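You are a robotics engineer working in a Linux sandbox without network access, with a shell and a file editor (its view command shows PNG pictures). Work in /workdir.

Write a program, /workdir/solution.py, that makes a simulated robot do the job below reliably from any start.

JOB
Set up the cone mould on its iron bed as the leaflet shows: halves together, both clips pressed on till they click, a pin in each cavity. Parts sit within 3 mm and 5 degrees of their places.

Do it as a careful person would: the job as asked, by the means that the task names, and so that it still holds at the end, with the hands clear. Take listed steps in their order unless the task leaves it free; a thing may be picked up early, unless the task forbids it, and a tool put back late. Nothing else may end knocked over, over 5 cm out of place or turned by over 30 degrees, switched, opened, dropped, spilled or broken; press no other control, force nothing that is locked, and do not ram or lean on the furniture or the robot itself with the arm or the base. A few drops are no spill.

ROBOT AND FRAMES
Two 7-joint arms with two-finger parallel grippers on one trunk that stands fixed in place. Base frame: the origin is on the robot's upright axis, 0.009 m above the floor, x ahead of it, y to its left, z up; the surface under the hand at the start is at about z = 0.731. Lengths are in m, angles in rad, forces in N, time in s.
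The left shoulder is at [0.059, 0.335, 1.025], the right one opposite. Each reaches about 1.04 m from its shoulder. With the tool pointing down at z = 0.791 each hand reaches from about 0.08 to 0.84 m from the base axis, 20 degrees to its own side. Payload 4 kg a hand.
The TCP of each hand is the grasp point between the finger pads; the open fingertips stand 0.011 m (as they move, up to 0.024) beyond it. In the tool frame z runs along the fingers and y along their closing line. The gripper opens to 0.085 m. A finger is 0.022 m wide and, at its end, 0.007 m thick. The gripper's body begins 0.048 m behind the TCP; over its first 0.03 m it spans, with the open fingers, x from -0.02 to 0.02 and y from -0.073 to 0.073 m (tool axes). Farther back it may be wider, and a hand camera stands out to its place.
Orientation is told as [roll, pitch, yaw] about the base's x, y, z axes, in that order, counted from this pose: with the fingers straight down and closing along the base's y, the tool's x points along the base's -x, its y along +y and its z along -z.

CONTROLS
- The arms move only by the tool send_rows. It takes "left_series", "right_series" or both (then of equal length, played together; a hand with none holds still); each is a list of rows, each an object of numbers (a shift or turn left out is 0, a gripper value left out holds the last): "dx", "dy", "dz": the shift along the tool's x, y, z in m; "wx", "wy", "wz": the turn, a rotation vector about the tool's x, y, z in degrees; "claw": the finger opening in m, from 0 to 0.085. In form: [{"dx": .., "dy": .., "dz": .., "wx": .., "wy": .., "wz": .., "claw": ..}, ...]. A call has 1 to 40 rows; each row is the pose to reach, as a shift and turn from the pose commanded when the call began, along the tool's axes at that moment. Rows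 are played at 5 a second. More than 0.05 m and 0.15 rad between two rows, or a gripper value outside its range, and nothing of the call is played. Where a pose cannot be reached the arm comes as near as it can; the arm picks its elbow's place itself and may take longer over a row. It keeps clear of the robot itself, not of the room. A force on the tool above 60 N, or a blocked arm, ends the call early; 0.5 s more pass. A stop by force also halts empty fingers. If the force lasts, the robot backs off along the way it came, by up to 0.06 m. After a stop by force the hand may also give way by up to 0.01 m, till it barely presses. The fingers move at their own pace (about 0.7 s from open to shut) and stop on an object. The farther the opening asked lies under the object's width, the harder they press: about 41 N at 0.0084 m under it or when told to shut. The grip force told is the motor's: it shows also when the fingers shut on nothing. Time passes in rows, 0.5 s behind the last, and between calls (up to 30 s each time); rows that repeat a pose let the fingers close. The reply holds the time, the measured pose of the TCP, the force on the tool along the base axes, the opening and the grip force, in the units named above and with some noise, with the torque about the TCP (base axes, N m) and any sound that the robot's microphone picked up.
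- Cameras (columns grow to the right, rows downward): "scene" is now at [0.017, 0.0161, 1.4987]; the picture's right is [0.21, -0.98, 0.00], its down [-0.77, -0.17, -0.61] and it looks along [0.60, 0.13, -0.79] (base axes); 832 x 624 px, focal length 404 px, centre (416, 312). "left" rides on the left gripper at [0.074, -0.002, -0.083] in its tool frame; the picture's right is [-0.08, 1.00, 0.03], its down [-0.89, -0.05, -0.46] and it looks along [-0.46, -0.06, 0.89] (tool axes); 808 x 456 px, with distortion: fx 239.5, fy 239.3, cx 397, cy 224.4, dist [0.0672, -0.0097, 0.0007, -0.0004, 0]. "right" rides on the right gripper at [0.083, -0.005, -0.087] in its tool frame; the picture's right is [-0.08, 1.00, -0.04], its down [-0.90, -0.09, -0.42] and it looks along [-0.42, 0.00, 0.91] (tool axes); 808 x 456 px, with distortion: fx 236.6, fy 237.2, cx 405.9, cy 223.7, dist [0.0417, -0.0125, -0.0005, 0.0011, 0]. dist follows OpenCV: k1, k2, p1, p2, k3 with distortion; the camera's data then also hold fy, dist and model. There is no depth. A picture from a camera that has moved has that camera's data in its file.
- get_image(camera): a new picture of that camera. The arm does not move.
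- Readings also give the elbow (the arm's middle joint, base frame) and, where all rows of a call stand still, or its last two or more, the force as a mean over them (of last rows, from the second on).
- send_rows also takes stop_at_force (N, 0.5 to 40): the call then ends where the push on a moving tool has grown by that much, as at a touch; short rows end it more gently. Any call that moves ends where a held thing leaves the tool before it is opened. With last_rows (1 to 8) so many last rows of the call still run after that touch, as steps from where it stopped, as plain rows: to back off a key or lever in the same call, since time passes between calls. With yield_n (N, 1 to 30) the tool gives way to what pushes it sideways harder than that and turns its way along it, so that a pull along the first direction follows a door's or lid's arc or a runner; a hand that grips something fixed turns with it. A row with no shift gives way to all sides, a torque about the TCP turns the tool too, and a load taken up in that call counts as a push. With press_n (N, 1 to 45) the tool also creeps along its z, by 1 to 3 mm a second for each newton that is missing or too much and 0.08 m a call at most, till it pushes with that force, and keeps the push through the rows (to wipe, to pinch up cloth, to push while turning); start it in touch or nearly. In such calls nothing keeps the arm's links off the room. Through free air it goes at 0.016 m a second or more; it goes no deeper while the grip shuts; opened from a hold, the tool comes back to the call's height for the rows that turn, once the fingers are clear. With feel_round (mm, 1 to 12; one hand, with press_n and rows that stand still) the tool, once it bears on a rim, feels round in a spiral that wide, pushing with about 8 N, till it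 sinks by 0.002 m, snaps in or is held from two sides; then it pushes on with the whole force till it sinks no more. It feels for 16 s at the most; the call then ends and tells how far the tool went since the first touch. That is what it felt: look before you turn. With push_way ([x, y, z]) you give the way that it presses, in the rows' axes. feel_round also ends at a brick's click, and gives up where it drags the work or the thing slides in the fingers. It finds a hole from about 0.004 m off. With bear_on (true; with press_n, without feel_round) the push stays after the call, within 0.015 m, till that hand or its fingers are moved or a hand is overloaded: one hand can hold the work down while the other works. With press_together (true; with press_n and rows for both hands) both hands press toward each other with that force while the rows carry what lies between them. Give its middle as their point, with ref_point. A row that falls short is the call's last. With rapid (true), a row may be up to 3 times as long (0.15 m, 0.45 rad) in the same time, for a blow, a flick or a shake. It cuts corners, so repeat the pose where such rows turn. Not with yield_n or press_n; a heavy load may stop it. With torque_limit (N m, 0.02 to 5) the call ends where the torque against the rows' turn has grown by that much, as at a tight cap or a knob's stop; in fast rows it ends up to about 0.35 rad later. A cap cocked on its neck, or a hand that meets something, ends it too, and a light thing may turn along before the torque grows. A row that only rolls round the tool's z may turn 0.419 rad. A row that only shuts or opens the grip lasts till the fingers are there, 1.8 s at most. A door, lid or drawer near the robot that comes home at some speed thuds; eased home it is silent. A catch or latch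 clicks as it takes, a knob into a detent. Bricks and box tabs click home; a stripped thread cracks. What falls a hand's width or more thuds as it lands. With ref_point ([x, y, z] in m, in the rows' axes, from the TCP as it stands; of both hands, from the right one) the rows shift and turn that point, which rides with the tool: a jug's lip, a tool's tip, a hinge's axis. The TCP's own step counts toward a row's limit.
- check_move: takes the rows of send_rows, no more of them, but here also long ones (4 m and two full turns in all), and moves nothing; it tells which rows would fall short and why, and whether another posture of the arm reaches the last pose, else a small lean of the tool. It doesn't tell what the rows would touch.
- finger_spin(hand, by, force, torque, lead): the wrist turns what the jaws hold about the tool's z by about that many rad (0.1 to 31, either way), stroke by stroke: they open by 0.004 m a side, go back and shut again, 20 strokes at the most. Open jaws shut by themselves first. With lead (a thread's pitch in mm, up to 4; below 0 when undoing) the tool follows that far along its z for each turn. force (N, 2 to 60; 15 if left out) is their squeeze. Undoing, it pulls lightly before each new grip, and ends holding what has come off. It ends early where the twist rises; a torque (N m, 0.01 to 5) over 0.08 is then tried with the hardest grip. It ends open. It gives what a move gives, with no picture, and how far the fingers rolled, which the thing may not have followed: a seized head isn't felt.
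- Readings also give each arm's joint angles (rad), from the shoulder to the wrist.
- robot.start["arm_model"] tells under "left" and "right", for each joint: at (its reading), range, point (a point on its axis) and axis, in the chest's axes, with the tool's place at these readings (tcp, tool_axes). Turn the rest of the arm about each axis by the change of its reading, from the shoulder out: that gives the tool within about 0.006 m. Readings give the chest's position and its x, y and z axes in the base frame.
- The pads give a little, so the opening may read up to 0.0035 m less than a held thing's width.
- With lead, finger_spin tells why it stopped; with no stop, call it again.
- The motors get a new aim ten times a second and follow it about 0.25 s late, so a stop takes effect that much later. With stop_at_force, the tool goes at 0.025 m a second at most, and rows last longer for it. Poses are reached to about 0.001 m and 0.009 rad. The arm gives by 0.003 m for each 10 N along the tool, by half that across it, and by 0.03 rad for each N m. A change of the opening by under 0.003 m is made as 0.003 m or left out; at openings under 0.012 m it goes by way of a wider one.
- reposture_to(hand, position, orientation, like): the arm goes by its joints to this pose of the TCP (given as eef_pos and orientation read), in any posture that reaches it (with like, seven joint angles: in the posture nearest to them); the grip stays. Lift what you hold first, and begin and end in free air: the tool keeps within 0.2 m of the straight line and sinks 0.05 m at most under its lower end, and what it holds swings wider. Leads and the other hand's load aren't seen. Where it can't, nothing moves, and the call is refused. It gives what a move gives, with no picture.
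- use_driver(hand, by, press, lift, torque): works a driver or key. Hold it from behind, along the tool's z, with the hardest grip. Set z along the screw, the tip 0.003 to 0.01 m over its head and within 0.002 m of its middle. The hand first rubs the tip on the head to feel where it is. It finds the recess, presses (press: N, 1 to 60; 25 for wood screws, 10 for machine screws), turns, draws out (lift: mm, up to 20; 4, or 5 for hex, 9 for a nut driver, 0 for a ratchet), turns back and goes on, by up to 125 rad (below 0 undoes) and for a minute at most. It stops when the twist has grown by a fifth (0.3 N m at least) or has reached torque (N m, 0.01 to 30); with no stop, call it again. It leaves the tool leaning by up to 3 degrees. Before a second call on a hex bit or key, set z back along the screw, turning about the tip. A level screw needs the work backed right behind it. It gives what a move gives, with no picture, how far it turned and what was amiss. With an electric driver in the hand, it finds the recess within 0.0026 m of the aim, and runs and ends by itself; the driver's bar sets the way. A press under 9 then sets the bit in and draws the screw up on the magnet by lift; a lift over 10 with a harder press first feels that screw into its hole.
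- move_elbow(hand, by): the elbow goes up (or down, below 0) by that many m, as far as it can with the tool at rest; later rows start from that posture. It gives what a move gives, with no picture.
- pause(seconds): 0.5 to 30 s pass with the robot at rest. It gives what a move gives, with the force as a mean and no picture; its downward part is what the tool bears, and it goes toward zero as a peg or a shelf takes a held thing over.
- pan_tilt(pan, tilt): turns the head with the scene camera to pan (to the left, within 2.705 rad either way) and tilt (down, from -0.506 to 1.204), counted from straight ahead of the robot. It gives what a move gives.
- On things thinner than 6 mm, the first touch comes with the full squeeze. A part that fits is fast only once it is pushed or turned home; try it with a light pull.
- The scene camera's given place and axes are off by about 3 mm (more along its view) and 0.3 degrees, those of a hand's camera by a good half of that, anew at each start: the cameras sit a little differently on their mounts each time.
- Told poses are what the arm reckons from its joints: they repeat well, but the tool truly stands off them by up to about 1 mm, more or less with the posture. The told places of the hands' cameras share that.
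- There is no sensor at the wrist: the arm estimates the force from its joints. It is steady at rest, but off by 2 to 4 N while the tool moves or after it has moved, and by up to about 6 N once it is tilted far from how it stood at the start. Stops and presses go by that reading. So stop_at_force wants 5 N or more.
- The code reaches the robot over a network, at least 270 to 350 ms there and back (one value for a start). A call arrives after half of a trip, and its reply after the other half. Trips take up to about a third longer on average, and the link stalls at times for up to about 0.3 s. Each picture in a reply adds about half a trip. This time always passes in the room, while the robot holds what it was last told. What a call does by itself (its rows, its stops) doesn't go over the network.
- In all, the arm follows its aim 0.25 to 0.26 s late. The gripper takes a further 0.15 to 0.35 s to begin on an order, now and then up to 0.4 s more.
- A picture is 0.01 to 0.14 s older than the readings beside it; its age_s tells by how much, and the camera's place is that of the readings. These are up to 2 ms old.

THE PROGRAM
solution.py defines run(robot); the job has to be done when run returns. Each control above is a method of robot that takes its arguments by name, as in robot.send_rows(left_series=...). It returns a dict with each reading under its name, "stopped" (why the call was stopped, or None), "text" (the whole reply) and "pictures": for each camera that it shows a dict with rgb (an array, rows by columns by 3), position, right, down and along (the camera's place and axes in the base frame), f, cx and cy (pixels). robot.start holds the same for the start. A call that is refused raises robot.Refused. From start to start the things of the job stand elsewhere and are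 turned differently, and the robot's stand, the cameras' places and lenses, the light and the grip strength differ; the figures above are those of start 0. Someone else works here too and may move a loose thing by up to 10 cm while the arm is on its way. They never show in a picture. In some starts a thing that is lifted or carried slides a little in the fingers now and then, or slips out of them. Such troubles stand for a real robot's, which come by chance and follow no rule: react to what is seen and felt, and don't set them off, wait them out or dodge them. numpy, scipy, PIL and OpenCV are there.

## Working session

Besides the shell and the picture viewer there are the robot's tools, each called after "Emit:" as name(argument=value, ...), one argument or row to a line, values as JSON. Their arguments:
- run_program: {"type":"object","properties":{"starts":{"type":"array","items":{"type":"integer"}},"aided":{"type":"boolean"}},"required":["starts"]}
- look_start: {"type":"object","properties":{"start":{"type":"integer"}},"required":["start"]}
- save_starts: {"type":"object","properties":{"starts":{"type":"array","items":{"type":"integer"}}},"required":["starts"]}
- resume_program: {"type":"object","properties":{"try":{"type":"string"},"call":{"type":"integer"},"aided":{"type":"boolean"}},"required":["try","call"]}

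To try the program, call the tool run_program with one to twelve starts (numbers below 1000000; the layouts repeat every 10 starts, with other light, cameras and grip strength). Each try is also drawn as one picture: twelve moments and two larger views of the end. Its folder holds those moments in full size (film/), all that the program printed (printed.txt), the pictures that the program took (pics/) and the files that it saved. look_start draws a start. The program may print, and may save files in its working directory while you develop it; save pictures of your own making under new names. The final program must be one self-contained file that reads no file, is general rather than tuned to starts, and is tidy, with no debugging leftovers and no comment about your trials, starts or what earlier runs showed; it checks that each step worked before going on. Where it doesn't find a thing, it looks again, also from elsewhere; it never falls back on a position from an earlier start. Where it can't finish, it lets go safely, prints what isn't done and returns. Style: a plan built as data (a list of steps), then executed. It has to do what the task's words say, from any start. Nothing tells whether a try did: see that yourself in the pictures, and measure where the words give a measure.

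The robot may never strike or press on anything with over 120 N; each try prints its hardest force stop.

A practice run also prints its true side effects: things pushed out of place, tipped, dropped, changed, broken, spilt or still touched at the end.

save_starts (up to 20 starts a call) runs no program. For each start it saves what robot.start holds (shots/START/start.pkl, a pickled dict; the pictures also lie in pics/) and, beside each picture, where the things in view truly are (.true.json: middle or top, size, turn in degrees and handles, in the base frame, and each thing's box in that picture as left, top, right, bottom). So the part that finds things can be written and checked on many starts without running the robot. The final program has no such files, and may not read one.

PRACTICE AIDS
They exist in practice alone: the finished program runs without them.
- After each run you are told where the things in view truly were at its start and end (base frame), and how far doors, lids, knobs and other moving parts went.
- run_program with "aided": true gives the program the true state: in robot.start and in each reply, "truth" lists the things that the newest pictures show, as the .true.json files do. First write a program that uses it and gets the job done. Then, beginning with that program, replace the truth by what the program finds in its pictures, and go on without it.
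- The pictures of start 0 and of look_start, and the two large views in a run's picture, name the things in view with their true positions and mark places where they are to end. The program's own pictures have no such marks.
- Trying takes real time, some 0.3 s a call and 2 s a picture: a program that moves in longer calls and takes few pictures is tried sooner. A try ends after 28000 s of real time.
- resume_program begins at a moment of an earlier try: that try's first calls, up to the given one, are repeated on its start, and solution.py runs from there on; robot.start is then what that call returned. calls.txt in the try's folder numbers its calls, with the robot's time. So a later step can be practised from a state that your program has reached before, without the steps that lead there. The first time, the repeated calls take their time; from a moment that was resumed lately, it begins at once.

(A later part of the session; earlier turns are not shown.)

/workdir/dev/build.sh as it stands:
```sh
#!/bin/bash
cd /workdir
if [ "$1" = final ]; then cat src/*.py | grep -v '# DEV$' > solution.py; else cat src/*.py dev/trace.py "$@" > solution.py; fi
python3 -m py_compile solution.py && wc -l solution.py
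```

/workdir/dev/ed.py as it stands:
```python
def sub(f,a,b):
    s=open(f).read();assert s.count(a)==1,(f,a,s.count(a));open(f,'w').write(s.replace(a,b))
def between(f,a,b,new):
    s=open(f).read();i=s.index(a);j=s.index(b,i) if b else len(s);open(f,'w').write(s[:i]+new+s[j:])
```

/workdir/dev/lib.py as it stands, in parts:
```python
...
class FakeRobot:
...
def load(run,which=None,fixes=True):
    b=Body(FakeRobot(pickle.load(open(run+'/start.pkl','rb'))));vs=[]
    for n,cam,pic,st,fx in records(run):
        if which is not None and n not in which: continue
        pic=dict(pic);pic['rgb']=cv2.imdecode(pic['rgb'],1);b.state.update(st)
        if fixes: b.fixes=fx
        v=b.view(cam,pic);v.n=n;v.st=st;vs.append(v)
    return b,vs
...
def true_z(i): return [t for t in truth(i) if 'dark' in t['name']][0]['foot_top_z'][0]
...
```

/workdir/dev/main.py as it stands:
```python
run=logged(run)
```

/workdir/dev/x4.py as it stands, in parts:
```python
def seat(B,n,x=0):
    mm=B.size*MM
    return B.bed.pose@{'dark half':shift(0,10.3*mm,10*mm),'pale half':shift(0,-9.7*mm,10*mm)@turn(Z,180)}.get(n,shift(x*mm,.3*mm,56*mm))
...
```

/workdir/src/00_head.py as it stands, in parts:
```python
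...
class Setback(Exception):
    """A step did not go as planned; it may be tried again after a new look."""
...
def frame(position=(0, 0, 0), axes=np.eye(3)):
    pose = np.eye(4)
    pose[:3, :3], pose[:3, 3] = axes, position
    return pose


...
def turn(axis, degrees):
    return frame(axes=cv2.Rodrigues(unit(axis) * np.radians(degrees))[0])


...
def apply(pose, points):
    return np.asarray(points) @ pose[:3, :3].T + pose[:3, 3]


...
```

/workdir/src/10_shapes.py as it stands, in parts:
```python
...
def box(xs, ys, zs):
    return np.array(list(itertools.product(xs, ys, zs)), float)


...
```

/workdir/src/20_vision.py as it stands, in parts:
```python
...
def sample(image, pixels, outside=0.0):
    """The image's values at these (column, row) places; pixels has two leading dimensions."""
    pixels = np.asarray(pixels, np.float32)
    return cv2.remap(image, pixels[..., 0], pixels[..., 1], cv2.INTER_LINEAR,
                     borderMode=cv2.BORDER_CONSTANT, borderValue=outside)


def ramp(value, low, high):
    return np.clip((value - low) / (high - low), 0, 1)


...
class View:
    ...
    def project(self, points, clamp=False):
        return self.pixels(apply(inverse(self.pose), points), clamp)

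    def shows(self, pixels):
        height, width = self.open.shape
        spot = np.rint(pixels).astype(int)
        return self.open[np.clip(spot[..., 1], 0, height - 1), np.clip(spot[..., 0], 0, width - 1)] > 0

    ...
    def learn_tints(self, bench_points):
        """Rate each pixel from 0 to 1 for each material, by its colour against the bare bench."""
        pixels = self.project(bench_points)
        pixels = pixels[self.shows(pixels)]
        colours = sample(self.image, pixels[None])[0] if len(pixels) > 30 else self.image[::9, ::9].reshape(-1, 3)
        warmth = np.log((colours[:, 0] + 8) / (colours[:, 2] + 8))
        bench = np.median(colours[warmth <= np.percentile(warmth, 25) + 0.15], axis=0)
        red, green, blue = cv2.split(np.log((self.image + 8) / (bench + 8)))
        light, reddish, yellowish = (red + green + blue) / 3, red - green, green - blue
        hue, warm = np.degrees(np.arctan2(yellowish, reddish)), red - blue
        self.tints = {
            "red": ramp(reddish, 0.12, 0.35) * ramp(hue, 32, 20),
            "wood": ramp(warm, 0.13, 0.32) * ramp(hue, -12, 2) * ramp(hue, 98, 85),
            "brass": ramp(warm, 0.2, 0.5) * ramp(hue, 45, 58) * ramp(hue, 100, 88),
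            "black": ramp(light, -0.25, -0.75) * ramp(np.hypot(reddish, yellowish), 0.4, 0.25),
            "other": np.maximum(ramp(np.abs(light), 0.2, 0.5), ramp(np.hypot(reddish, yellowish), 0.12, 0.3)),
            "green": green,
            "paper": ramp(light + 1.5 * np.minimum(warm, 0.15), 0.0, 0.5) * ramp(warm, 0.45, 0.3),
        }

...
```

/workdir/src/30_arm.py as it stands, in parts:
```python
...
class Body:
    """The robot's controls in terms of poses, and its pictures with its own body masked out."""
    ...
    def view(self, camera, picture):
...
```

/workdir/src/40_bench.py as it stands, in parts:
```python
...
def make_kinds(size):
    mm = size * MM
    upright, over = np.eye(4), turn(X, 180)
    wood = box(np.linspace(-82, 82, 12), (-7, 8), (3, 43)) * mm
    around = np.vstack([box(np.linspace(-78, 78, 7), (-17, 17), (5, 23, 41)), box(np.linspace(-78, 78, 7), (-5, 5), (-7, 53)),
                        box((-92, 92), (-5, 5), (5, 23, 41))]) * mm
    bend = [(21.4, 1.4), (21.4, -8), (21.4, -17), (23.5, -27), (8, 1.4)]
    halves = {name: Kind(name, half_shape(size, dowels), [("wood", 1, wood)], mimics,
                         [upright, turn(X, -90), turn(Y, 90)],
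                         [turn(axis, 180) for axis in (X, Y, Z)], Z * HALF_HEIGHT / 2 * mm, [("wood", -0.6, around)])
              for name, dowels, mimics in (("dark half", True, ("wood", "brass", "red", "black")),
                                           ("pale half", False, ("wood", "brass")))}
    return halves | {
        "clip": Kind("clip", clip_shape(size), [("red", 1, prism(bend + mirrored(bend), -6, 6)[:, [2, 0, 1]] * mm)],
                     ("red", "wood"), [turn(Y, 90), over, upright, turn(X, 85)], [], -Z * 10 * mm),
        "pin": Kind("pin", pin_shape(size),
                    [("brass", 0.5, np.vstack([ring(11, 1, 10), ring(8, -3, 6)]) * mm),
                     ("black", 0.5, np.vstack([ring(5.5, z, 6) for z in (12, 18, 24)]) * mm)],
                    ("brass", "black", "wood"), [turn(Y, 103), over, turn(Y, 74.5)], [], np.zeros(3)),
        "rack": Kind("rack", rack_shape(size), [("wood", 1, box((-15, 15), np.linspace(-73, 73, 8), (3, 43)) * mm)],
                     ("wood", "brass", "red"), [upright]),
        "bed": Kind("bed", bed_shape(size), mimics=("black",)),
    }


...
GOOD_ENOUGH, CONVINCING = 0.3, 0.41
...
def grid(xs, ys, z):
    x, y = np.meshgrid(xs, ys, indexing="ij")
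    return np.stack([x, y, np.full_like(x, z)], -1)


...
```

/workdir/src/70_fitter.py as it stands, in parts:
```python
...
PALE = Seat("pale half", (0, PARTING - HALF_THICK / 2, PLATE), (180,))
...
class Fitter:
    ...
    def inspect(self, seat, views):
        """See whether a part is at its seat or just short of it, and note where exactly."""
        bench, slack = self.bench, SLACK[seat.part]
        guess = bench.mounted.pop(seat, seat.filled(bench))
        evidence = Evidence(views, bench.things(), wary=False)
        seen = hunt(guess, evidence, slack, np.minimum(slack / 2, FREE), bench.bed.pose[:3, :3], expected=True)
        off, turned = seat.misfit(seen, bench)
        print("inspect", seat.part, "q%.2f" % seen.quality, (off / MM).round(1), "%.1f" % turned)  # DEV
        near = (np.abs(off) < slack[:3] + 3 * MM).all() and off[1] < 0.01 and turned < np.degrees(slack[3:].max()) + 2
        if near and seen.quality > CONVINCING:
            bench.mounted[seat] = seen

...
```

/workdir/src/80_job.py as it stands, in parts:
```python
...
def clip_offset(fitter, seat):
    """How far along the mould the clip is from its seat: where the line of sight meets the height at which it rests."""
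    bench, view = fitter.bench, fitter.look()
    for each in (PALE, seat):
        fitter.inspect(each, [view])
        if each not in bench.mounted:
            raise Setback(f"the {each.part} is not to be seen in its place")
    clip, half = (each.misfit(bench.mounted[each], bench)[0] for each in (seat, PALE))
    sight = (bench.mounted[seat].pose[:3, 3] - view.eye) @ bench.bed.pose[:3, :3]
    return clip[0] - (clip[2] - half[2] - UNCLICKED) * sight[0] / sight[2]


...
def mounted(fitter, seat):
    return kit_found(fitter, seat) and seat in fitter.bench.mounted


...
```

```bash
cd /workdir && python3 - <<'E'
import sys;sys.path.insert(0,'dev')
from ed import *
sub('src/20_vision.py','ramp(hue, 32, 20)','ramp(hue, 50, 36)')
sub('src/40_bench.py','("pale half", False, ("wood", "brass"))','("pale half", False, ("wood", "brass", "red"))')
E
export OMP_NUM_THREADS=1 OPENBLAS_NUM_THREADS=1; (python3 dev/insp.py '01[234]*' > /tmp/a.txt 2>&1 & python3 dev/insp.py '019*' > /tmp/b.txt 2>&1; wait); cut -c1-330 /tmp/a.txt /tmp/b.txt | grep -v "half', True"
```

```text
('clip', False, 3) 11 wrong [] med 0.28 worst [('41', 65, '0.38 [-2.8  1.3 -1.8] 1.5'), ('41', 81, '0.34 [-3.5  0.7 -2.5] 0.4')]
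('clip', True, 1) 30 wrong [] med 0.64 worst [('48', 102, '0.54 [0.1 0.7 1.3] 0.6'), ('47', 146, '0.54 [-0.1  0.3  1.5] 1.1')]
('clip', True, 2) 22 wrong [] med 0.65 worst [('48', 263, '0.60 [-0.3  0.5  0. ] 1.8'), ('47', 300, '0.60 [ 0.4  0.1 -0.5] 1.6')]
('clip', True, 3) 23 wrong [] med 0.69 worst [('46', 168, '0.61 [-0.5 -0.4 -0.7] 1.9'), ('47', 197, '0.62 [0.2 0.3 0.6] 2.8')]
('pale half', False, 3) 1 wrong [] med 0.27 worst [('49', 49, '0.27 [ 1.1  2.2 -0. ] 0.5')]
('pin', False, 3) 51 wrong [] med 0.23 worst [('46', 168, '0.34 [13.9 -7.2 -3.9] 2.3'), ('47', 197, '0.33 [ 5.4 -5.8 -7.1] 11.6')]
('pin', True, 1) 46 wrong [] med 0.67 worst [('45', 234, '0.51 [ 1.  -0.   0.3] 3.4'), ('44', 256, '0.52 [-0.   0.4  0.9] 1.2')]
('pin', True, 2) 44 wrong [('47', 275, '0.44 [ 19.2  -3.1 -11.3] 29.2')] med 0.68 worst [('47', 275, '0.44 [ 19.2  -3.1 -11.3] 29.2'), ('53', 204, '0.63 [-0.1  0.2 -0.7] 0.3')]
('pin', True, 3) 17 wrong [('47', 267, '0.47 [19.7 -5.4 -7.6] 25.7')] med 0.7 worst [('47', 267, '0.47 [19.7 -5.4 -7.6] 25.7'), ('47', 267, '0.63 [-2.2  0.4  3.3] 1.5')]
('clip', False, 3) 8 wrong [] med 0.22 worst [('69', 119, '0.36 [ 4.1 -1.4 -7.7] 2.7'), ('60', 122, '0.25 [ 3.3 -1.8 -2.7] 1.4')]
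('clip', True, 1) 24 wrong [] med 0.63 worst [('60', 90, '0.57 [-1.1  0.3  3.3] 0.8'), ('69', 181, '0.57 [0.7 0.9 2. ] 0.5')]
('clip', True, 2) 20 wrong [] med 0.68 worst [('60', 276, '0.64 [-0.4 -0.2 -0. ] 1.1'), ('65', 340, '0.65 [-0.3 -0.3  0.1] 0.7')]
('clip', True, 3) 10 wrong [] med 0.68 worst [('60', 173, '0.60 [ 0.6  0.3 -0. ] 1.2'), ('60', 173, '0.64 [-0.4  0.1  0.1] 1.2')]
('pin', False, 3) 36 wrong [] med 0.19 worst [('69', 119, '0.35 [-10.1  -8.1  -2.3] 5.2'), ('69', 119, '0.31 [ 0.  -5.7 -8.4] 11.3')]
('pin', True, 1) 40 wrong [] med 0.66 worst [('62', 194, '0.49 [0.7 1.  1.2] 2.3'), ('61', 194, '0.57 [-0.5  0.1  0.1] 0.2')]
('pin', True, 2) 40 wrong [] med 0.69 worst [('60', 276, '0.62 [ 0.2 -0.6  0.8] 0.3'), ('60', 276, '0.62 [ 0.6 -0.4  0.3] 0.9')]
```

```bash
cd /workdir && python3 - <<'E'
import sys;sys.path.insert(0,'dev')
from ed import *
f='src/70_fitter.py'
sub(f,'if near and seen.quality > CONVINCING:','if near and seen.quality > CONVINCING + 0.05 * (seat.part == "clip"):')
f='src/80_job.py'
sub(f,'''    for each in (PALE, seat):
        fitter.inspect(each, [view])
        if each not in bench.mounted:
            raise Setback(f"the {each.part} is not to be seen in its place")
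''','''    for each in (PALE, seat):
        believed = bench.mounted[each]
        fitter.inspect(each, [view])
        bench.mounted.setdefault(each, believed)
''')
E
export OMP_NUM_THREADS=1 OPENBLAS_NUM_THREADS=1; time python3 dev/stock.py '01[23469]*' > /tmp/stock.txt 2>&1; wc -l /tmp/stock.txt; grep 'NEW\|MISS\|[0-9]F\|[a-zA-Z][34][0-9]/\|Error' /tmp/stock.txt | cut -c1-200
```

```text
78 /tmp/stock.txt
012_start44 3 6s P83/1 D74/0 c62/0 c61/1 p59/0 p66/1 p70/3 p70F/2 
012_start44 132 4s p70/0 p69/1 p71/2 p70F/3 
013_start47 69 6s c56/0 c59/1 p61/1 p63/3 p63/4 p57F/2 
013_start49 3 7s P68/0 NEW[ 0.69  -0.178  0.761] D72/1 NEW[ 0.498 -0.11   0.762] c56/0 c53/1 p60/1 p60/2 p61/3 p60/4 
013_start51 339 3s p66/0 NEW[0.441 0.105 0.758] 
014_start47 184 2s p60/1 p64/2 p66/3 NEW[0.588 0.16  0.752] 
016_start40 32 12s P71/1 D83F/0 c59/1 c63/3 p65/0 p61/1 p65/2 p66/3 
016_start45 123 10s P81F/0 c63/0 c65/2 p69/0 p68/1 p68/2 p72/3 
016_start48 77 16s P73F/0 c61/0 c63/1 p60/0 p65/1 p68/2 p71/3 
016_start48 137 4s c61/1 c72F/0 NEW[0.532 0.042 0.759] p62/0 p60/1 p69/2 p66/3 
016_start53 216 3s p63/0 p61/1 p60F/0 
019_start64 3 8s P83/1 D71/0 c62/0 c64/2 p62/1 p68/2 p70/3 p66F/4 
019_start64 87 6s c60/0 p67/1 p65/2 p69/3 p61F/4 
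real	2m24.448s
user	4m42.693s
sys	0m2.815s
```

Emit:
save_starts(
  starts=[1020,1021,1022,1023,1024,1025,1026,1027,1028,1029,1030,1031,1032,1033,1034,1035,1036,1037,1038,1039],
)

```text
shots/1020: start.pkl, pics/000_scene.true.json, pics/000_right.true.json, pics/000_left.true.json
shots/1021: start.pkl, pics/000_scene.true.json, pics/000_right.true.json, pics/000_left.true.json
shots/1022: start.pkl, pics/000_scene.true.json, pics/000_right.true.json, pics/000_left.true.json
shots/1023: start.pkl, pics/000_scene.true.json, pics/000_right.true.json, pics/000_left.true.json
shots/1024: start.pkl, pics/000_scene.true.json, pics/000_right.true.json, pics/000_left.true.json
shots/1025: start.pkl, pics/000_scene.true.json, pics/000_right.true.json, pics/000_left.true.json
shots/1026: start.pkl, pics/000_scene.true.json, pics/000_right.true.json, pics/000_left.true.json
shots/1027: start.pkl, pics/000_scene.true.json, pics/000_right.true.json, pics/000_left.true.json
shots/1028: start.pkl, pics/000_scene.true.json, pics/000_right.true.json, pics/000_left.true.json
shots/1029: start.pkl, pics/000_scene.true.json, pics/000_right.true.json, pics/000_left.true.json
shots/1030: start.pkl, pics/000_scene.true.json, pics/000_right.true.json, pics/000_left.true.json
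shots/1031: start.pkl, pics/000_scene.true.json, pics/000_right.true.json, pics/000_left.true.json
shots/1032: start.pkl, pics/000_scene.true.json, pics/000_right.true.json, pics/000_left.true.json
shots/1033: start.pkl, pics/000_scene.true.json, pics/000_right.true.json, pics/000_left.true.json
shots/1034: start.pkl, pics/000_scene.true.json, pics/000_right.true.json, pics/000_left.true.json
shots/1035: start.pkl, pics/000_scene.true.json, pics/000_right.true.json, pics/000_left.true.json
shots/1036: start.pkl, pics/000_scene.true.json, pics/000_right.true.json, pics/000_left.true.json
shots/1037: start.pkl, pics/000_scene.true.json, pics/000_right.true.json, pics/000_left.true.json
shots/1038: start.pkl, pics/000_scene.true.json, pics/000_right.true.json, pics/000_left.true.json
shots/1039: start.pkl, pics/000_scene.true.json, pics/000_right.true.json, pics/000_left.true.json
```

Emit:
save_starts(
  starts=[1040,1041,1042,1043,1044,1045,1046,1047,1048,1049,1050,1051,1052,1053,1054,1055,1056,1057,1058,1059],
)

```text
shots/1040: start.pkl, pics/000_scene.true.json, pics/000_right.true.json, pics/000_left.true.json
shots/1041: start.pkl, pics/000_scene.true.json, pics/000_right.true.json, pics/000_left.true.json
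shots/1042: start.pkl, pics/000_scene.true.json, pics/000_right.true.json, pics/000_left.true.json
shots/1043: start.pkl, pics/000_scene.true.json, pics/000_right.true.json, pics/000_left.true.json
shots/1044: start.pkl, pics/000_scene.true.json, pics/000_right.true.json, pics/000_left.true.json
shots/1045: start.pkl, pics/000_scene.true.json, pics/000_right.true.json, pics/000_left.true.json
shots/1046: start.pkl, pics/000_scene.true.json, pics/000_right.true.json, pics/000_left.true.json
shots/1047: start.pkl, pics/000_scene.true.json, pics/000_right.true.json, pics/000_left.true.json
shots/1048: start.pkl, pics/000_scene.true.json, pics/000_right.true.json, pics/000_left.true.json
shots/1049: start.pkl, pics/000_scene.true.json, pics/000_right.true.json, pics/000_left.true.json
shots/1050: start.pkl, pics/000_scene.true.json, pics/000_right.true.json, pics/000_left.true.json
shots/1051: start.pkl, pics/000_scene.true.json, pics/000_right.true.json, pics/000_left.true.json
shots/1052: start.pkl, pics/000_scene.true.json, pics/000_right.true.json, pics/000_left.true.json
shots/1053: start.pkl, pics/000_scene.true.json, pics/000_right.true.json, pics/000_left.true.json
shots/1054: start.pkl, pics/000_scene.true.json, pics/000_right.true.json, pics/000_left.true.json
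shots/1055: start.pkl, pics/000_scene.true.json, pics/000_right.true.json, pics/000_left.true.json
shots/1056: start.pkl, pics/000_scene.true.json, pics/000_right.true.json, pics/000_left.true.json
shots/1057: start.pkl, pics/000_scene.true.json, pics/000_right.true.json, pics/000_left.true.json
shots/1058: start.pkl, pics/000_scene.true.json, pics/000_right.true.json, pics/000_left.true.json
shots/1059: start.pkl, pics/000_scene.true.json, pics/000_right.true.json, pics/000_left.true.json
```

Emit:
save_starts(
  starts=[1060,1061,1062,1063,1064,1065,1066,1067,1068,1069,1070,1071,1072,1073,1074,1075,1076,1077,1078,1079],
)

```text
shots/1060: start.pkl, pics/000_scene.true.json, pics/000_right.true.json, pics/000_left.true.json
shots/1061: start.pkl, pics/000_scene.true.json, pics/000_right.true.json, pics/000_left.true.json
shots/1062: start.pkl, pics/000_scene.true.json, pics/000_right.true.json, pics/000_left.true.json
shots/1063: start.pkl, pics/000_scene.true.json, pics/000_right.true.json, pics/000_left.true.json
shots/1064: start.pkl, pics/000_scene.true.json, pics/000_right.true.json, pics/000_left.true.json
shots/1065: start.pkl, pics/000_scene.true.json, pics/000_right.true.json, pics/000_left.true.json
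shots/1066: start.pkl, pics/000_scene.true.json, pics/000_right.true.json, pics/000_left.true.json
shots/1067: start.pkl, pics/000_scene.true.json, pics/000_right.true.json, pics/000_left.true.json
shots/1068: start.pkl, pics/000_scene.true.json, pics/000_right.true.json, pics/000_left.true.json
shots/1069: start.pkl, pics/000_scene.true.json, pics/000_right.true.json, pics/000_left.true.json
shots/1070: start.pkl, pics/000_scene.true.json, pics/000_right.true.json, pics/000_left.true.json
shots/1071: start.pkl, pics/000_scene.true.json, pics/000_right.true.json, pics/000_left.true.json
shots/1072: start.pkl, pics/000_scene.true.json, pics/000_right.true.json, pics/000_left.true.json
shots/1073: start.pkl, pics/000_scene.true.json, pics/000_right.true.json, pics/000_left.true.json
shots/1074: start.pkl, pics/000_scene.true.json, pics/000_right.true.json, pics/000_left.true.json
shots/1075: start.pkl, pics/000_scene.true.json, pics/000_right.true.json, pics/000_left.true.json
shots/1076: start.pkl, pics/000_scene.true.json, pics/000_right.true.json, pics/000_left.true.json
shots/1077: start.pkl, pics/000_scene.true.json, pics/000_right.true.json, pics/000_left.true.json
shots/1078: start.pkl, pics/000_scene.true.json, pics/000_right.true.json, pics/000_left.true.json
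shots/1079: start.pkl, pics/000_scene.true.json, pics/000_right.true.json, pics/000_left.true.json
```

Emit:
save_starts(
  starts=[1080,1081,1082,1083,1084,1085,1086,1087,1088,1089,1090,1091,1092,1093,1094,1095,1096,1097,1098,1099],
)

```text
shots/1080: start.pkl, pics/000_scene.true.json, pics/000_right.true.json, pics/000_left.true.json
shots/1081: start.pkl, pics/000_scene.true.json, pics/000_right.true.json, pics/000_left.true.json
shots/1082: start.pkl, pics/000_scene.true.json, pics/000_right.true.json, pics/000_left.true.json
shots/1083: start.pkl, pics/000_scene.true.json, pics/000_right.true.json, pics/000_left.true.json
shots/1084: start.pkl, pics/000_scene.true.json, pics/000_right.true.json, pics/000_left.true.json
shots/1085: start.pkl, pics/000_scene.true.json, pics/000_right.true.json, pics/000_left.true.json
shots/1086: start.pkl, pics/000_scene.true.json, pics/000_right.true.json, pics/000_left.true.json
shots/1087: start.pkl, pics/000_scene.true.json, pics/000_right.true.json, pics/000_left.true.json
shots/1088: start.pkl, pics/000_scene.true.json, pics/000_right.true.json, pics/000_left.true.json
shots/1089: start.pkl, pics/000_scene.true.json, pics/000_right.true.json, pics/000_left.true.json
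shots/1090: start.pkl, pics/000_scene.true.json, pics/000_right.true.json, pics/000_left.true.json
shots/1091: start.pkl, pics/000_scene.true.json, pics/000_right.true.json, pics/000_left.true.json
shots/1092: start.pkl, pics/000_scene.true.json, pics/000_right.true.json, pics/000_left.true.json
shots/1093: start.pkl, pics/000_scene.true.json, pics/000_right.true.json, pics/000_left.true.json
shots/1094: start.pkl, pics/000_scene.true.json, pics/000_right.true.json, pics/000_left.true.json
shots/1095: start.pkl, pics/000_scene.true.json, pics/000_right.true.json, pics/000_left.true.json
shots/1096: start.pkl, pics/000_scene.true.json, pics/000_right.true.json, pics/000_left.true.json
shots/1097: start.pkl, pics/000_scene.true.json, pics/000_right.true.json, pics/000_left.true.json
shots/1098: start.pkl, pics/000_scene.true.json, pics/000_right.true.json, pics/000_left.true.json
shots/1099: start.pkl, pics/000_scene.true.json, pics/000_right.true.json, pics/000_left.true.json
```

```bash
cd /workdir && python3 -c "
import json;print(json.load(open('shots/1000/pics/000_scene.true.json'))['things'][0])"
```

```text
{'name': 'dark mould half', 'centre': [0.476, -0.156, 0.755], 'size': [0.172, 0.029, 0.047], 'yaw': 55.0, 'tilt': 0, 'foot_top_z': [0.731, 0.778], 'box': [450, 320, 515, 369]}
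```

```bash
cd /workdir && cat > dev/hue3.py <<'E'
from ex10 import *
rows={}
for s in range(1000,1100):
    st=pickle.load(open(f'shots/{s}/start.pkl','rb'));b=Body(FakeRobot(st));D={};z=true_z(s)
    for cam in ('scene','left','right'):
        v=b.view(cam,st['pictures'][cam]);T=json.load(open(f'shots/{s}/pics/000_{cam}.true.json'))['things']
        px=v.project(grid(np.arange(0.4,0.85,0.01),np.arange(-0.4,0.4,0.01),z).reshape(-1,3));px=px[v.shows(px)]
        if len(px)<200: continue
        col=sample(v.image,px[None])[0];w=np.log((col[:,0]+8)/(col[:,2]+8));ref=np.median(col[w<=np.percentile(w,25)+0.15],0)
        raw=np.asarray(st['pictures'][cam]['rgb'],np.float32)
        k='s' if cam=='scene' else 'h'
        D.setdefault('bright_'+k,[]).append(ref.mean());D.setdefault('warm_'+k,[]).append(np.log(ref[0]/ref[2]));D.setdefault('noise_'+k,[]).append(np.median(np.abs(raw-v.image)))
        for t in T:
            n={'dark':'dark','pale':'pale','pier':'pin','red ':'clip'}.get(t['name'][:4])
            if not n: continue
            if n in('dark','pale'):
                P=apply(frame(t['centre'])@turn(Z,t['yaw']),box(np.linspace(-.07,.07,20),(0,),(-0.01,0,0.01)));p=v.project(P);p=p[v.shows(p)]
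                if len(p)<20: continue
                c=sample(v.image,p[None])[0]
            else:
                l,u,r,d=t['box'];c=v.image[u:d,l:r][v.open[u:d,l:r]>0]
                if len(c)<100: continue
            c=np.log((c+8)/(ref+8));r,y=c[:,0]-c[:,1],c[:,1]-c[:,2];sat=np.hypot(r,y);kk=sat>=np.percentile(sat,30 if n in('dark','pale') else 92)
            D.setdefault(n+'_hue',[]).append(np.degrees(np.arctan2(y[kk].mean(),r[kk].mean())));D.setdefault(n+'_sat',[]).append(sat[kk].mean())
            D.setdefault(n+'_light',[]).append(np.percentile(c.mean(1),3) if n=='pin' else np.median(c[kk,1]))
    rows[s]={k:np.mean(x) for k,x in D.items()}
    if 'dark_light' in D and 'pale_light' in D: rows[s]['contrast']=rows[s]['pale_light']-rows[s]['dark_light']
for k in sorted({k for r in rows.values() for k in r}):
    L=sorted((r[k],s) for s,r in rows.items() if k in r)
    print(k,len(L),' '.join('%.2f@%d'%(a,s-1000) for a,s in L[:3]),'| %.2f |'%L[len(L)//2][0],' '.join('%.2f@%d'%(a,s-1000) for a,s in L[-3:]))
E
python3 dev/hue3.py
```

```text
Traceback (most recent call last):
  File "/workdir/dev/hue3.py", line 21, in <module>
    l,u,r,d=t['box'];c=v.image[u:d,l:r][v.open[u:d,l:r]>0]
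            ~^^^^^^^
KeyError: 'box'
```

```bash
cd /workdir && sed -i "s/if not n: continue/if not n or 'box' not in t: continue/" dev/hue3.py && python3 dev/hue3.py
```

```text
bright_h 100 113.36@20 114.73@0 115.17@72 | 145.92 | 186.44@28 189.98@77 190.18@43
bright_s 100 107.98@17 110.09@70 114.61@82 | 147.97 | 184.42@45 207.90@41 215.53@28
clip_hue 100 -9.61@73 -9.27@9 -8.96@36 | 8.17 | 31.48@14 33.19@64 36.48@97
clip_light 100 -1.73@28 -1.71@87 -1.70@67 | -1.32 | -1.06@14 -0.94@65 -0.94@94
clip_sat 100 0.61@26 0.61@1 0.62@94 | 0.79 | 0.94@82 0.95@10 0.99@77
contrast 98 0.31@43 0.37@73 0.37@40 | 0.73 | 1.04@94 1.05@36 1.20@17
dark_hue 100 16.86@63 17.81@59 18.61@55 | 37.05 | 49.30@95 50.05@54 50.36@15
dark_light 100 -1.39@24 -1.33@96 -1.31@45 | -1.02 | -0.71@38 -0.67@89 -0.61@20
dark_sat 100 0.40@6 0.40@66 0.41@33 | 0.49 | 0.61@14 0.69@25 0.70@95
noise_h 100 0.29@31 0.30@59 0.33@33 | 0.48 | 0.76@88 0.78@10 0.80@53
noise_s 100 0.37@3 0.38@55 0.40@45 | 0.64 | 1.00@36 1.01@34 1.01@49
pale_hue 98 47.00@55 49.07@59 49.96@63 | 62.49 | 71.83@37 72.31@28 72.42@57
pale_light 98 -0.66@93 -0.56@30 -0.55@3 | -0.30 | 0.06@37 0.06@8 0.07@17
pale_sat 98 0.34@55 0.36@60 0.37@37 | 0.46 | 0.56@97 0.59@93 0.66@23
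pin_hue 100 53.29@45 57.41@4 59.51@8 | 70.28 | 78.58@24 78.96@52 80.29@91
pin_light 100 -1.58@77 -1.50@67 -1.48@24 | -1.22 | -0.94@89 -0.94@62 -0.93@92
pin_sat 100 0.40@65 0.48@4 0.49@59 | 0.70 | 1.05@63 1.14@41 1.45@91
warm_h 100 -0.14@98 -0.14@43 -0.14@44 | -0.02 | 0.11@24 0.11@53 0.14@59
warm_s 100 -0.18@75 -0.16@34 -0.16@26 | -0.03 | 0.15@60 0.16@72 0.17@53
```

```bash
cd /workdir && python3 - <<'E'
import sys;sys.path.insert(0,'dev')
from ed import *
sub('src/20_vision.py','ramp(hue, 50, 36)','ramp(hue, 54, 40)')
sub('src/20_vision.py','ramp(hue, 45, 58)','ramp(hue, 42, 54)')
E
dev/build.sh dev/main.py
```

```text
2298 solution.py
```

Emit:
run_program(
  starts=[1097,1045,1028,1043,1063,1065,1020,1055,1094,1089],
)

```text
start 1097: the program ran to its end; ended at 953 s after 380 calls; force stops 0; side effects: none; picture: runs/025_start1097/film.png
truly, at the start (base frame, m): dark mould half middle [0.551, 0.27, 0.762], turned -6.0 degrees; pale mould half middle [0.43, -0.068, 0.762], turned -140.0 degrees; piercing pin middle [0.498, 0.396, 0.755], turned -114.0 degrees; piercing pin middle [0.525, 0.14, 0.755], turned -78.0 degrees; piercing pin middle [0.693, 0.338, 0.755], turned -59.0 degrees; piercing pin middle [0.614, 0.43, 0.755], turned -175.0 degrees; red spring clip middle [0.689, -0.166, 0.748], turned -122.0 degrees; red spring clip middle [0.76, -0.246, 0.748], turned -56.0 degrees; ring burr middle [0.627, -0.351, 0.752], turned -65.0 degrees
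truly, at the end (base frame, m): dark mould half middle [0.696, 0.105, 0.772], turned -85.0 degrees; pale mould half middle [0.681, 0.104, 0.772], turned -85.0 degrees; piercing pin middle [0.692, 0.09, 0.785], turned 106.0 degrees; piercing pin middle [0.694, 0.061, 0.785], turned 84.0 degrees; piercing pin middle [0.686, 0.148, 0.785], turned 20.0 degrees; piercing pin middle [0.689, 0.119, 0.785], turned 96.0 degrees; red spring clip middle [0.684, 0.174, 0.781], turned 95.0 degrees; red spring clip middle [0.697, 0.036, 0.781], turned -85.0 degrees; ring burr middle [0.627, -0.351, 0.752], turned -65.0 degrees
#25 stand the dark half on the bed: the hand was stopped: stopped in row 5 (left hand): the held thing left the tool; the commanded pose is now the measur
#197 put a pin in cavity 4: the hand was stopped: stopped in row 6 (left hand): the held thing left the tool; the commanded pose is now the measured one
#243 put a pin in cavity 3: the hand was stopped: stopped in row 6 (left hand): the held thing left the tool; the commanded pose is now the measured one
#309 put a pin in cavity 2: the hand was stopped: stopped in row 4 (right hand): the held thing left the tool; the commanded pose is now the measured one
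#380 The cone mould is set up.

start 1045: the program ran to its end; ended at 695 s after 258 calls; force stops 0; side effects: none; picture: runs/025_start1045/film.png
truly, at the start (base frame, m): dark mould half middle [0.633, 0.272, 0.754], turned -31.0 degrees; pale mould half middle [0.515, -0.151, 0.754], turned 89.0 degrees; piercing pin middle [0.67, -0.1, 0.746], turned -15.0 degrees; piercing pin middle [0.733, -0.048, 0.746], turned -51.0 degrees; piercing pin middle [0.827, 0.187, 0.746], turned -128.0 degrees; piercing pin middle [0.423, -0.069, 0.746], turned -53.0 degrees; red spring clip middle [0.688, -0.221, 0.739], turned 145.0 degrees; red spring clip middle [0.606, -0.335, 0.739], turned -82.0 degrees; ring burr middle [0.469, -0.508, 0.743], turned -100.0 degrees; burr spindle middle [0.639, -0.541, 0.807], turned -96.0 degrees
truly, at the end (base frame, m): dark mould half middle [0.625, -0.103, 0.764], turned -96.0 degrees; pale mould half middle [0.609, -0.102, 0.764], turned -96.0 degrees; piercing pin middle [0.617, -0.118, 0.779], turned 45.0 degrees; piercing pin middle [0.624, -0.057, 0.779], turned 69.0 degrees; piercing pin middle [0.621, -0.088, 0.779], turned 69.0 degrees; piercing pin middle [0.614, -0.15, 0.779], turned 70.0 degrees; red spring clip middle [0.627, -0.029, 0.773], turned -96.0 degrees; red spring clip middle [0.612, -0.177, 0.773], turned -96.0 degrees; ring burr middle [0.469, -0.508, 0.743], turned -100.0 degrees; burr spindle middle [0.639, -0.541, 0.807], turned -96.0 degrees; powder drawer middle [0.498, -0.654, 0.747], turned -83.0 degrees
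#257 The cone mould is set up.

start 1028: the program ran to its end; ended at 807 s after 299 calls; force stops 0; side effects: none; picture: runs/025_start1028/film.png
truly, at the start (base frame, m): dark mould half middle [0.58, 0.215, 0.76], turned 91.0 degrees; pale mould half middle [0.617, -0.124, 0.76], turned -70.0 degrees; piercing pin middle [0.523, 0.008, 0.752], turned -17.0 degrees; piercing pin middle [0.734, 0.223, 0.752], turned 31.0 degrees; piercing pin middle [0.621, 0.372, 0.752], turned 50.0 degrees; piercing pin middle [0.713, 0.055, 0.752], turned 138.0 degrees; red spring clip middle [0.787, -0.079, 0.746], turned -103.0 degrees; red spring clip middle [0.709, -0.177, 0.746], turned -119.0 degrees
truly, at the end (base frame, m): dark mould half middle [0.669, 0.05, 0.77], turned -86.0 degrees; pale mould half middle [0.654, 0.049, 0.77], turned -86.0 degrees; piercing pin middle [0.668, 0.005, 0.784], turned 94.0 degrees; piercing pin middle [0.666, 0.035, 0.784], turned 79.0 degrees; piercing pin middle [0.663, 0.064, 0.784], turned 69.0 degrees; piercing pin middle [0.661, 0.094, 0.784], turned -71.0 degrees; red spring clip middle [0.669, -0.022, 0.779], turned -86.0 degrees; red spring clip middle [0.659, 0.121, 0.779], turned -86.0 degrees
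#24 make room around the bed: the hand was stopped: stopped in row 6 (left hand): the held thing left the tool; the commanded pose is now the measured one
#299 The cone mould is set up.

start 1043: the program ran to its end; ended at 750 s after 297 calls; force stops 0; side effects: none; picture: runs/025_start1043/film.png
truly, at the start (base frame, m): dark mould half middle [0.651, 0.041, 0.753], turned 121.0 degrees; pale mould half middle [0.925, 0.491, 0.753], turned -27.0 degrees; piercing pin middle [0.519, 0.263, 0.745], turned -92.0 degrees; piercing pin middle [0.593, 0.196, 0.745], turned 179.0 degrees; piercing pin middle [0.649, 0.34, 0.745], turned 154.0 degrees; piercing pin middle [0.572, 0.482, 0.745], turned 136.0 degrees; red spring clip middle [0.722, -0.102, 0.739], turned -157.0 degrees; red spring clip middle [0.605, -0.237, 0.739], turned -144.0 degrees; ring burr middle [0.72, -0.29, 0.742], turned -77.0 degrees; burr spindle middle [0.803, -0.271, 0.809], turned -86.0 degrees; powder drawer middle [0.67, -0.408, 0.747], turned -73.0 degrees
truly, at the end (base frame, m): dark mould half middle [0.715, 0.16, 0.762], turned -86.0 degrees; pale mould half middle [0.701, 0.159, 0.762], turned -86.0 degrees; piercing pin middle [0.709, 0.174, 0.776], turned 78.0 degrees; piercing pin middle [0.712, 0.116, 0.776], turned 99.0 degrees; piercing pin middle [0.707, 0.203, 0.776], turned 180.0 degrees; piercing pin middle [0.71, 0.145, 0.776], turned 79.0 degrees; red spring clip middle [0.706, 0.228, 0.771], turned 94.0 degrees; red spring clip middle [0.714, 0.091, 0.771], turned -86.0 degrees
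#199 put a pin in cavity 1: the hand was stopped: stopped in row 6 (right hand): the held thing left the tool; the commanded pose is now the measured one
#223 put a pin in cavity 1: the right arm was stopped on its way: stopped in row 22 (right hand): the held thing left the tool; the commanded pose is now t
#297 The cone mould is set up.

start 1063: the program ran to its end; ended at 597 s after 231 calls; force stops 0; side effects: none; picture: runs/025_start1063/film.png
truly, at the start (base frame, m): dark mould half middle [0.651, 0.041, 0.753], turned 121.0 degrees; pale mould half middle [0.925, 0.491, 0.753], turned -27.0 degrees; piercing pin middle [0.519, 0.263, 0.745], turned -92.0 degrees; piercing pin middle [0.593, 0.196, 0.745], turned 179.0 degrees; piercing pin middle [0.649, 0.34, 0.745], turned 154.0 degrees; piercing pin middle [0.572, 0.482, 0.745], turned 136.0 degrees; red spring clip middle [0.722, -0.102, 0.739], turned -157.0 degrees; red spring clip middle [0.605, -0.237, 0.739], turned -144.0 degrees
truly, at the end (base frame, m): dark mould half middle [0.715, 0.159, 0.762], turned -86.0 degrees; pale mould half middle [0.701, 0.158, 0.762], turned -86.0 degrees; piercing pin middle [0.709, 0.173, 0.776], turned 96.0 degrees; piercing pin middle [0.713, 0.116, 0.776], turned 94.0 degrees; piercing pin middle [0.707, 0.202, 0.776], turned 78.0 degrees; piercing pin middle [0.711, 0.144, 0.776], turned 80.0 degrees; red spring clip middle [0.706, 0.228, 0.771], turned 94.0 degrees; red spring clip middle [0.714, 0.09, 0.771], turned -86.0 degrees
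#231 The cone mould is set up.

start 1065: the program ran to its end; ended at 702 s after 261 calls; force stops 0; side effects: none; picture: runs/025_start1065/film.png
truly, at the start (base frame, m): dark mould half middle [0.633, 0.272, 0.754], turned -31.0 degrees; pale mould half middle [0.515, -0.151, 0.754], turned 89.0 degrees; piercing pin middle [0.67, -0.1, 0.746], turned -15.0 degrees; piercing pin middle [0.733, -0.048, 0.746], turned -51.0 degrees; piercing pin middle [0.827, 0.187, 0.746], turned -128.0 degrees; piercing pin middle [0.423, -0.069, 0.746], turned -53.0 degrees; red spring clip middle [0.688, -0.221, 0.739], turned 145.0 degrees; red spring clip middle [0.606, -0.335, 0.739], turned -82.0 degrees; ring burr middle [0.469, -0.508, 0.743], turned -100.0 degrees; burr spindle middle [0.639, -0.541, 0.807], turned -96.0 degrees
truly, at the end (base frame, m): dark mould half middle [0.625, -0.103, 0.764], turned -96.0 degrees; pale mould half middle [0.609, -0.102, 0.764], turned -96.0 degrees; piercing pin middle [0.618, -0.118, 0.779], turned 14.0 degrees; piercing pin middle [0.625, -0.056, 0.779], turned 69.0 degrees; piercing pin middle [0.621, -0.088, 0.779], turned 69.0 degrees; piercing pin middle [0.614, -0.15, 0.779], turned 70.0 degrees; red spring clip middle [0.627, -0.029, 0.773], turned -96.0 degrees; red spring clip middle [0.612, -0.176, 0.773], turned -96.0 degrees; ring burr middle [0.469, -0.508, 0.743], turned -100.0 degrees; burr spindle middle [0.639, -0.541, 0.807], turned -96.0 degrees; powder drawer middle [0.498, -0.654, 0.747], turned -83.0 degrees
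#259 The cone mould is set up.

start 1020: the program ran to its end; ended at 675 s after 264 calls; force stops 0; side effects: none; picture: runs/025_start1020/film.png
truly, at the start (base frame, m): dark mould half middle [0.476, -0.156, 0.755], turned 55.0 degrees; pale mould half middle [0.82, 0.22, 0.755], turned 81.0 degrees; piercing pin middle [0.503, 0.12, 0.746], turned 167.0 degrees; piercing pin middle [0.528, 0.264, 0.746], turned -68.0 degrees; piercing pin middle [0.716, -0.022, 0.746], turned 125.0 degrees; piercing pin middle [0.619, 0.11, 0.746], turned -76.0 degrees; red spring clip middle [0.715, -0.184, 0.739], turned 167.0 degrees; red spring clip middle [0.779, -0.032, 0.739], turned 0.0 degrees; ring burr middle [0.561, -0.5, 0.742], turned -110.0 degrees; burr spindle middle [0.697, -0.516, 0.81], turned -91.0 degrees
truly, at the end (base frame, m): dark mould half middle [0.643, -0.08, 0.765], turned -91.0 degrees; pale mould half middle [0.628, -0.08, 0.765], turned -91.0 degrees; piercing pin middle [0.638, -0.065, 0.779], turned 74.0 degrees; piercing pin middle [0.637, -0.096, 0.779], turned 61.0 degrees; piercing pin middle [0.638, -0.033, 0.779], turned 177.0 degrees; piercing pin middle [0.637, -0.127, 0.779], turned 68.0 degrees; red spring clip middle [0.639, -0.005, 0.774], turned 89.0 degrees; red spring clip middle [0.637, -0.155, 0.774], turned -90.0 degrees; ring burr middle [0.561, -0.5, 0.742], turned -110.0 degrees
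#264 The cone mould is set up.

start 1055: the program ran to its end; ended at 280 s after 98 calls; force stops 0; side effects: none; picture: runs/025_start1055/film.png
truly, at the start (base frame, m): dark mould half middle [0.633, 0.272, 0.754], turned -31.0 degrees; pale mould half middle [0.515, -0.151, 0.754], turned 89.0 degrees; piercing pin middle [0.67, -0.1, 0.746], turned -15.0 degrees; piercing pin middle [0.733, -0.048, 0.746], turned -51.0 degrees; piercing pin middle [0.827, 0.187, 0.746], turned -128.0 degrees; piercing pin middle [0.423, -0.069, 0.746], turned -53.0 degrees; red spring clip middle [0.688, -0.221, 0.739], turned 145.0 degrees; red spring clip middle [0.606, -0.335, 0.739], turned -82.0 degrees; ring burr middle [0.469, -0.508, 0.743], turned -100.0 degrees; burr spindle middle [0.639, -0.541, 0.807], turned -96.0 degrees
truly, at the end (base frame, m): dark mould half middle [0.463, 0.173, 0.816], turned 41.0 degrees; pale mould half middle [0.515, -0.151, 0.754], turned 89.0 degrees; piercing pin middle [0.827, 0.187, 0.746], turned -128.0 degrees; piercing pin middle [0.423, -0.069, 0.746], turned -53.0 degrees; red spring clip middle [0.688, -0.221, 0.739], turned 145.0 degrees; red spring clip middle [0.606, -0.335, 0.739], turned -82.0 degrees; ring burr middle [0.469, -0.508, 0.743], turned -100.0 degrees; burr spindle middle [0.639, -0.541, 0.807], turned -96.0 degrees; powder drawer middle [0.498, -0.654, 0.747], turned -83.0 degrees
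#41 stand the dark half on the bed: the hand was stopped: stopped in row 6 (left hand): the held thing left the tool; the commanded pose is now the measur
#64 stand the dark half on the bed: the hand was stopped: stopped in row 6 (left hand): the held thing left the tool; the commanded pose is now the measur
#98 stand the dark half on the bed: the left arm has no free way
#98 stand the dark half on the bed: the left arm has no free way
#98 stand the dark half on the bed: the left arm has no free way
#98 stand the dark half on the bed: the left arm has no free way
#98 stand the dark half on the bed: the left arm has no free way
#98 stand the dark half on the bed: the left arm has no free way
#98 standing back: the left arm has no free way
#98 Not done: stand the dark half on the bed; push the dark half against the fence; stand the pale half in front of it; push the halves together; put the

start 1094: the program ran to its end; ended at 638 s after 234 calls; force stops 0; side effects: none; picture: runs/025_start1094/film.png
truly, at the start (base frame, m): dark mould half middle [0.709, 0.095, 0.773], turned -22.0 degrees; pale mould half middle [0.763, -0.212, 0.773], turned 90.0 degrees; piercing pin middle [0.759, 0.249, 0.792], turned -40.0 degrees; piercing pin middle [0.843, 0.147, 0.765], turned -117.0 degrees; piercing pin middle [0.666, 0.311, 0.765], turned -93.0 degrees; piercing pin middle [0.829, -0.093, 0.765], turned 8.0 degrees; red spring clip middle [0.545, -0.205, 0.757], turned -136.0 degrees; red spring clip middle [0.639, -0.412, 0.757], turned 86.0 degrees; ring burr middle [0.575, -0.508, 0.761], turned -75.0 degrees
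truly, at the end (base frame, m): dark mould half middle [0.69, -0.044, 0.783], turned -90.0 degrees; pale mould half middle [0.674, -0.044, 0.783], turned -90.0 degrees; piercing pin middle [0.684, -0.092, 0.799], turned -99.0 degrees; piercing pin middle [0.683, -0.06, 0.799], turned 75.0 degrees; piercing pin middle [0.684, -0.028, 0.799], turned 30.0 degrees; piercing pin middle [0.684, 0.005, 0.799], turned 54.0 degrees; red spring clip middle [0.683, -0.121, 0.793], turned -91.0 degrees; red spring clip middle [0.685, 0.033, 0.793], turned -90.0 degrees; ring burr middle [0.575, -0.508, 0.761], turned -75.0 degrees
#234 The cone mould is set up.

start 1089: the program ran to its end; ended at 813 s after 305 calls; force stops 0; side effects: none; picture: runs/025_start1089/film.png
truly, at the start (base frame, m): dark mould half middle [0.501, -0.106, 0.761], turned 162.0 degrees; pale mould half middle [0.692, -0.178, 0.761], turned 50.0 degrees; piercing pin middle [0.542, 0.079, 0.754], turned -52.0 degrees; piercing pin middle [0.694, 0.177, 0.754], turned -69.0 degrees; piercing pin middle [0.676, 0.1, 0.754], turned 49.0 degrees; piercing pin middle [0.785, 0.076, 0.754], turned 60.0 degrees; red spring clip middle [0.526, -0.029, 0.747], turned -170.0 degrees; red spring clip middle [0.71, -0.292, 0.747], turned -116.0 degrees; burr spindle middle [0.674, -0.486, 0.816], turned -97.0 degrees; ring burr middle [0.528, -0.523, 0.751], turned -55.0 degrees
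truly, at the end (base frame, m): dark mould half middle [0.667, -0.047, 0.77], turned -97.0 degrees; pale mould half middle [0.652, -0.045, 0.77], turned -97.0 degrees; piercing pin middle [0.657, -0.089, 0.784], turned -101.0 degrees; piercing pin middle [0.66, -0.06, 0.784], turned 68.0 degrees; piercing pin middle [0.667, -0.003, 0.784], turned 48.0 degrees; piercing pin middle [0.664, -0.032, 0.784], turned 70.0 degrees; red spring clip middle [0.67, 0.022, 0.779], turned 83.0 degrees; red spring clip middle [0.653, -0.114, 0.779], turned -97.0 degrees; ring burr middle [0.528, -0.523, 0.751], turned -55.0 degrees; powder drawer middle [0.553, -0.605, 0.756], turned -74.0 degrees; burr spindle middle [0.674, -0.486, 0.816], turned -97.0 degrees
#74 put the left clip on: the jaws missed the clip
#161 put a pin in cavity 4: the left arm was stopped on its way: stopped (left hand): the held thing left the tool; the commanded pose is now the measured 
#305 The cone mould is set up.
```

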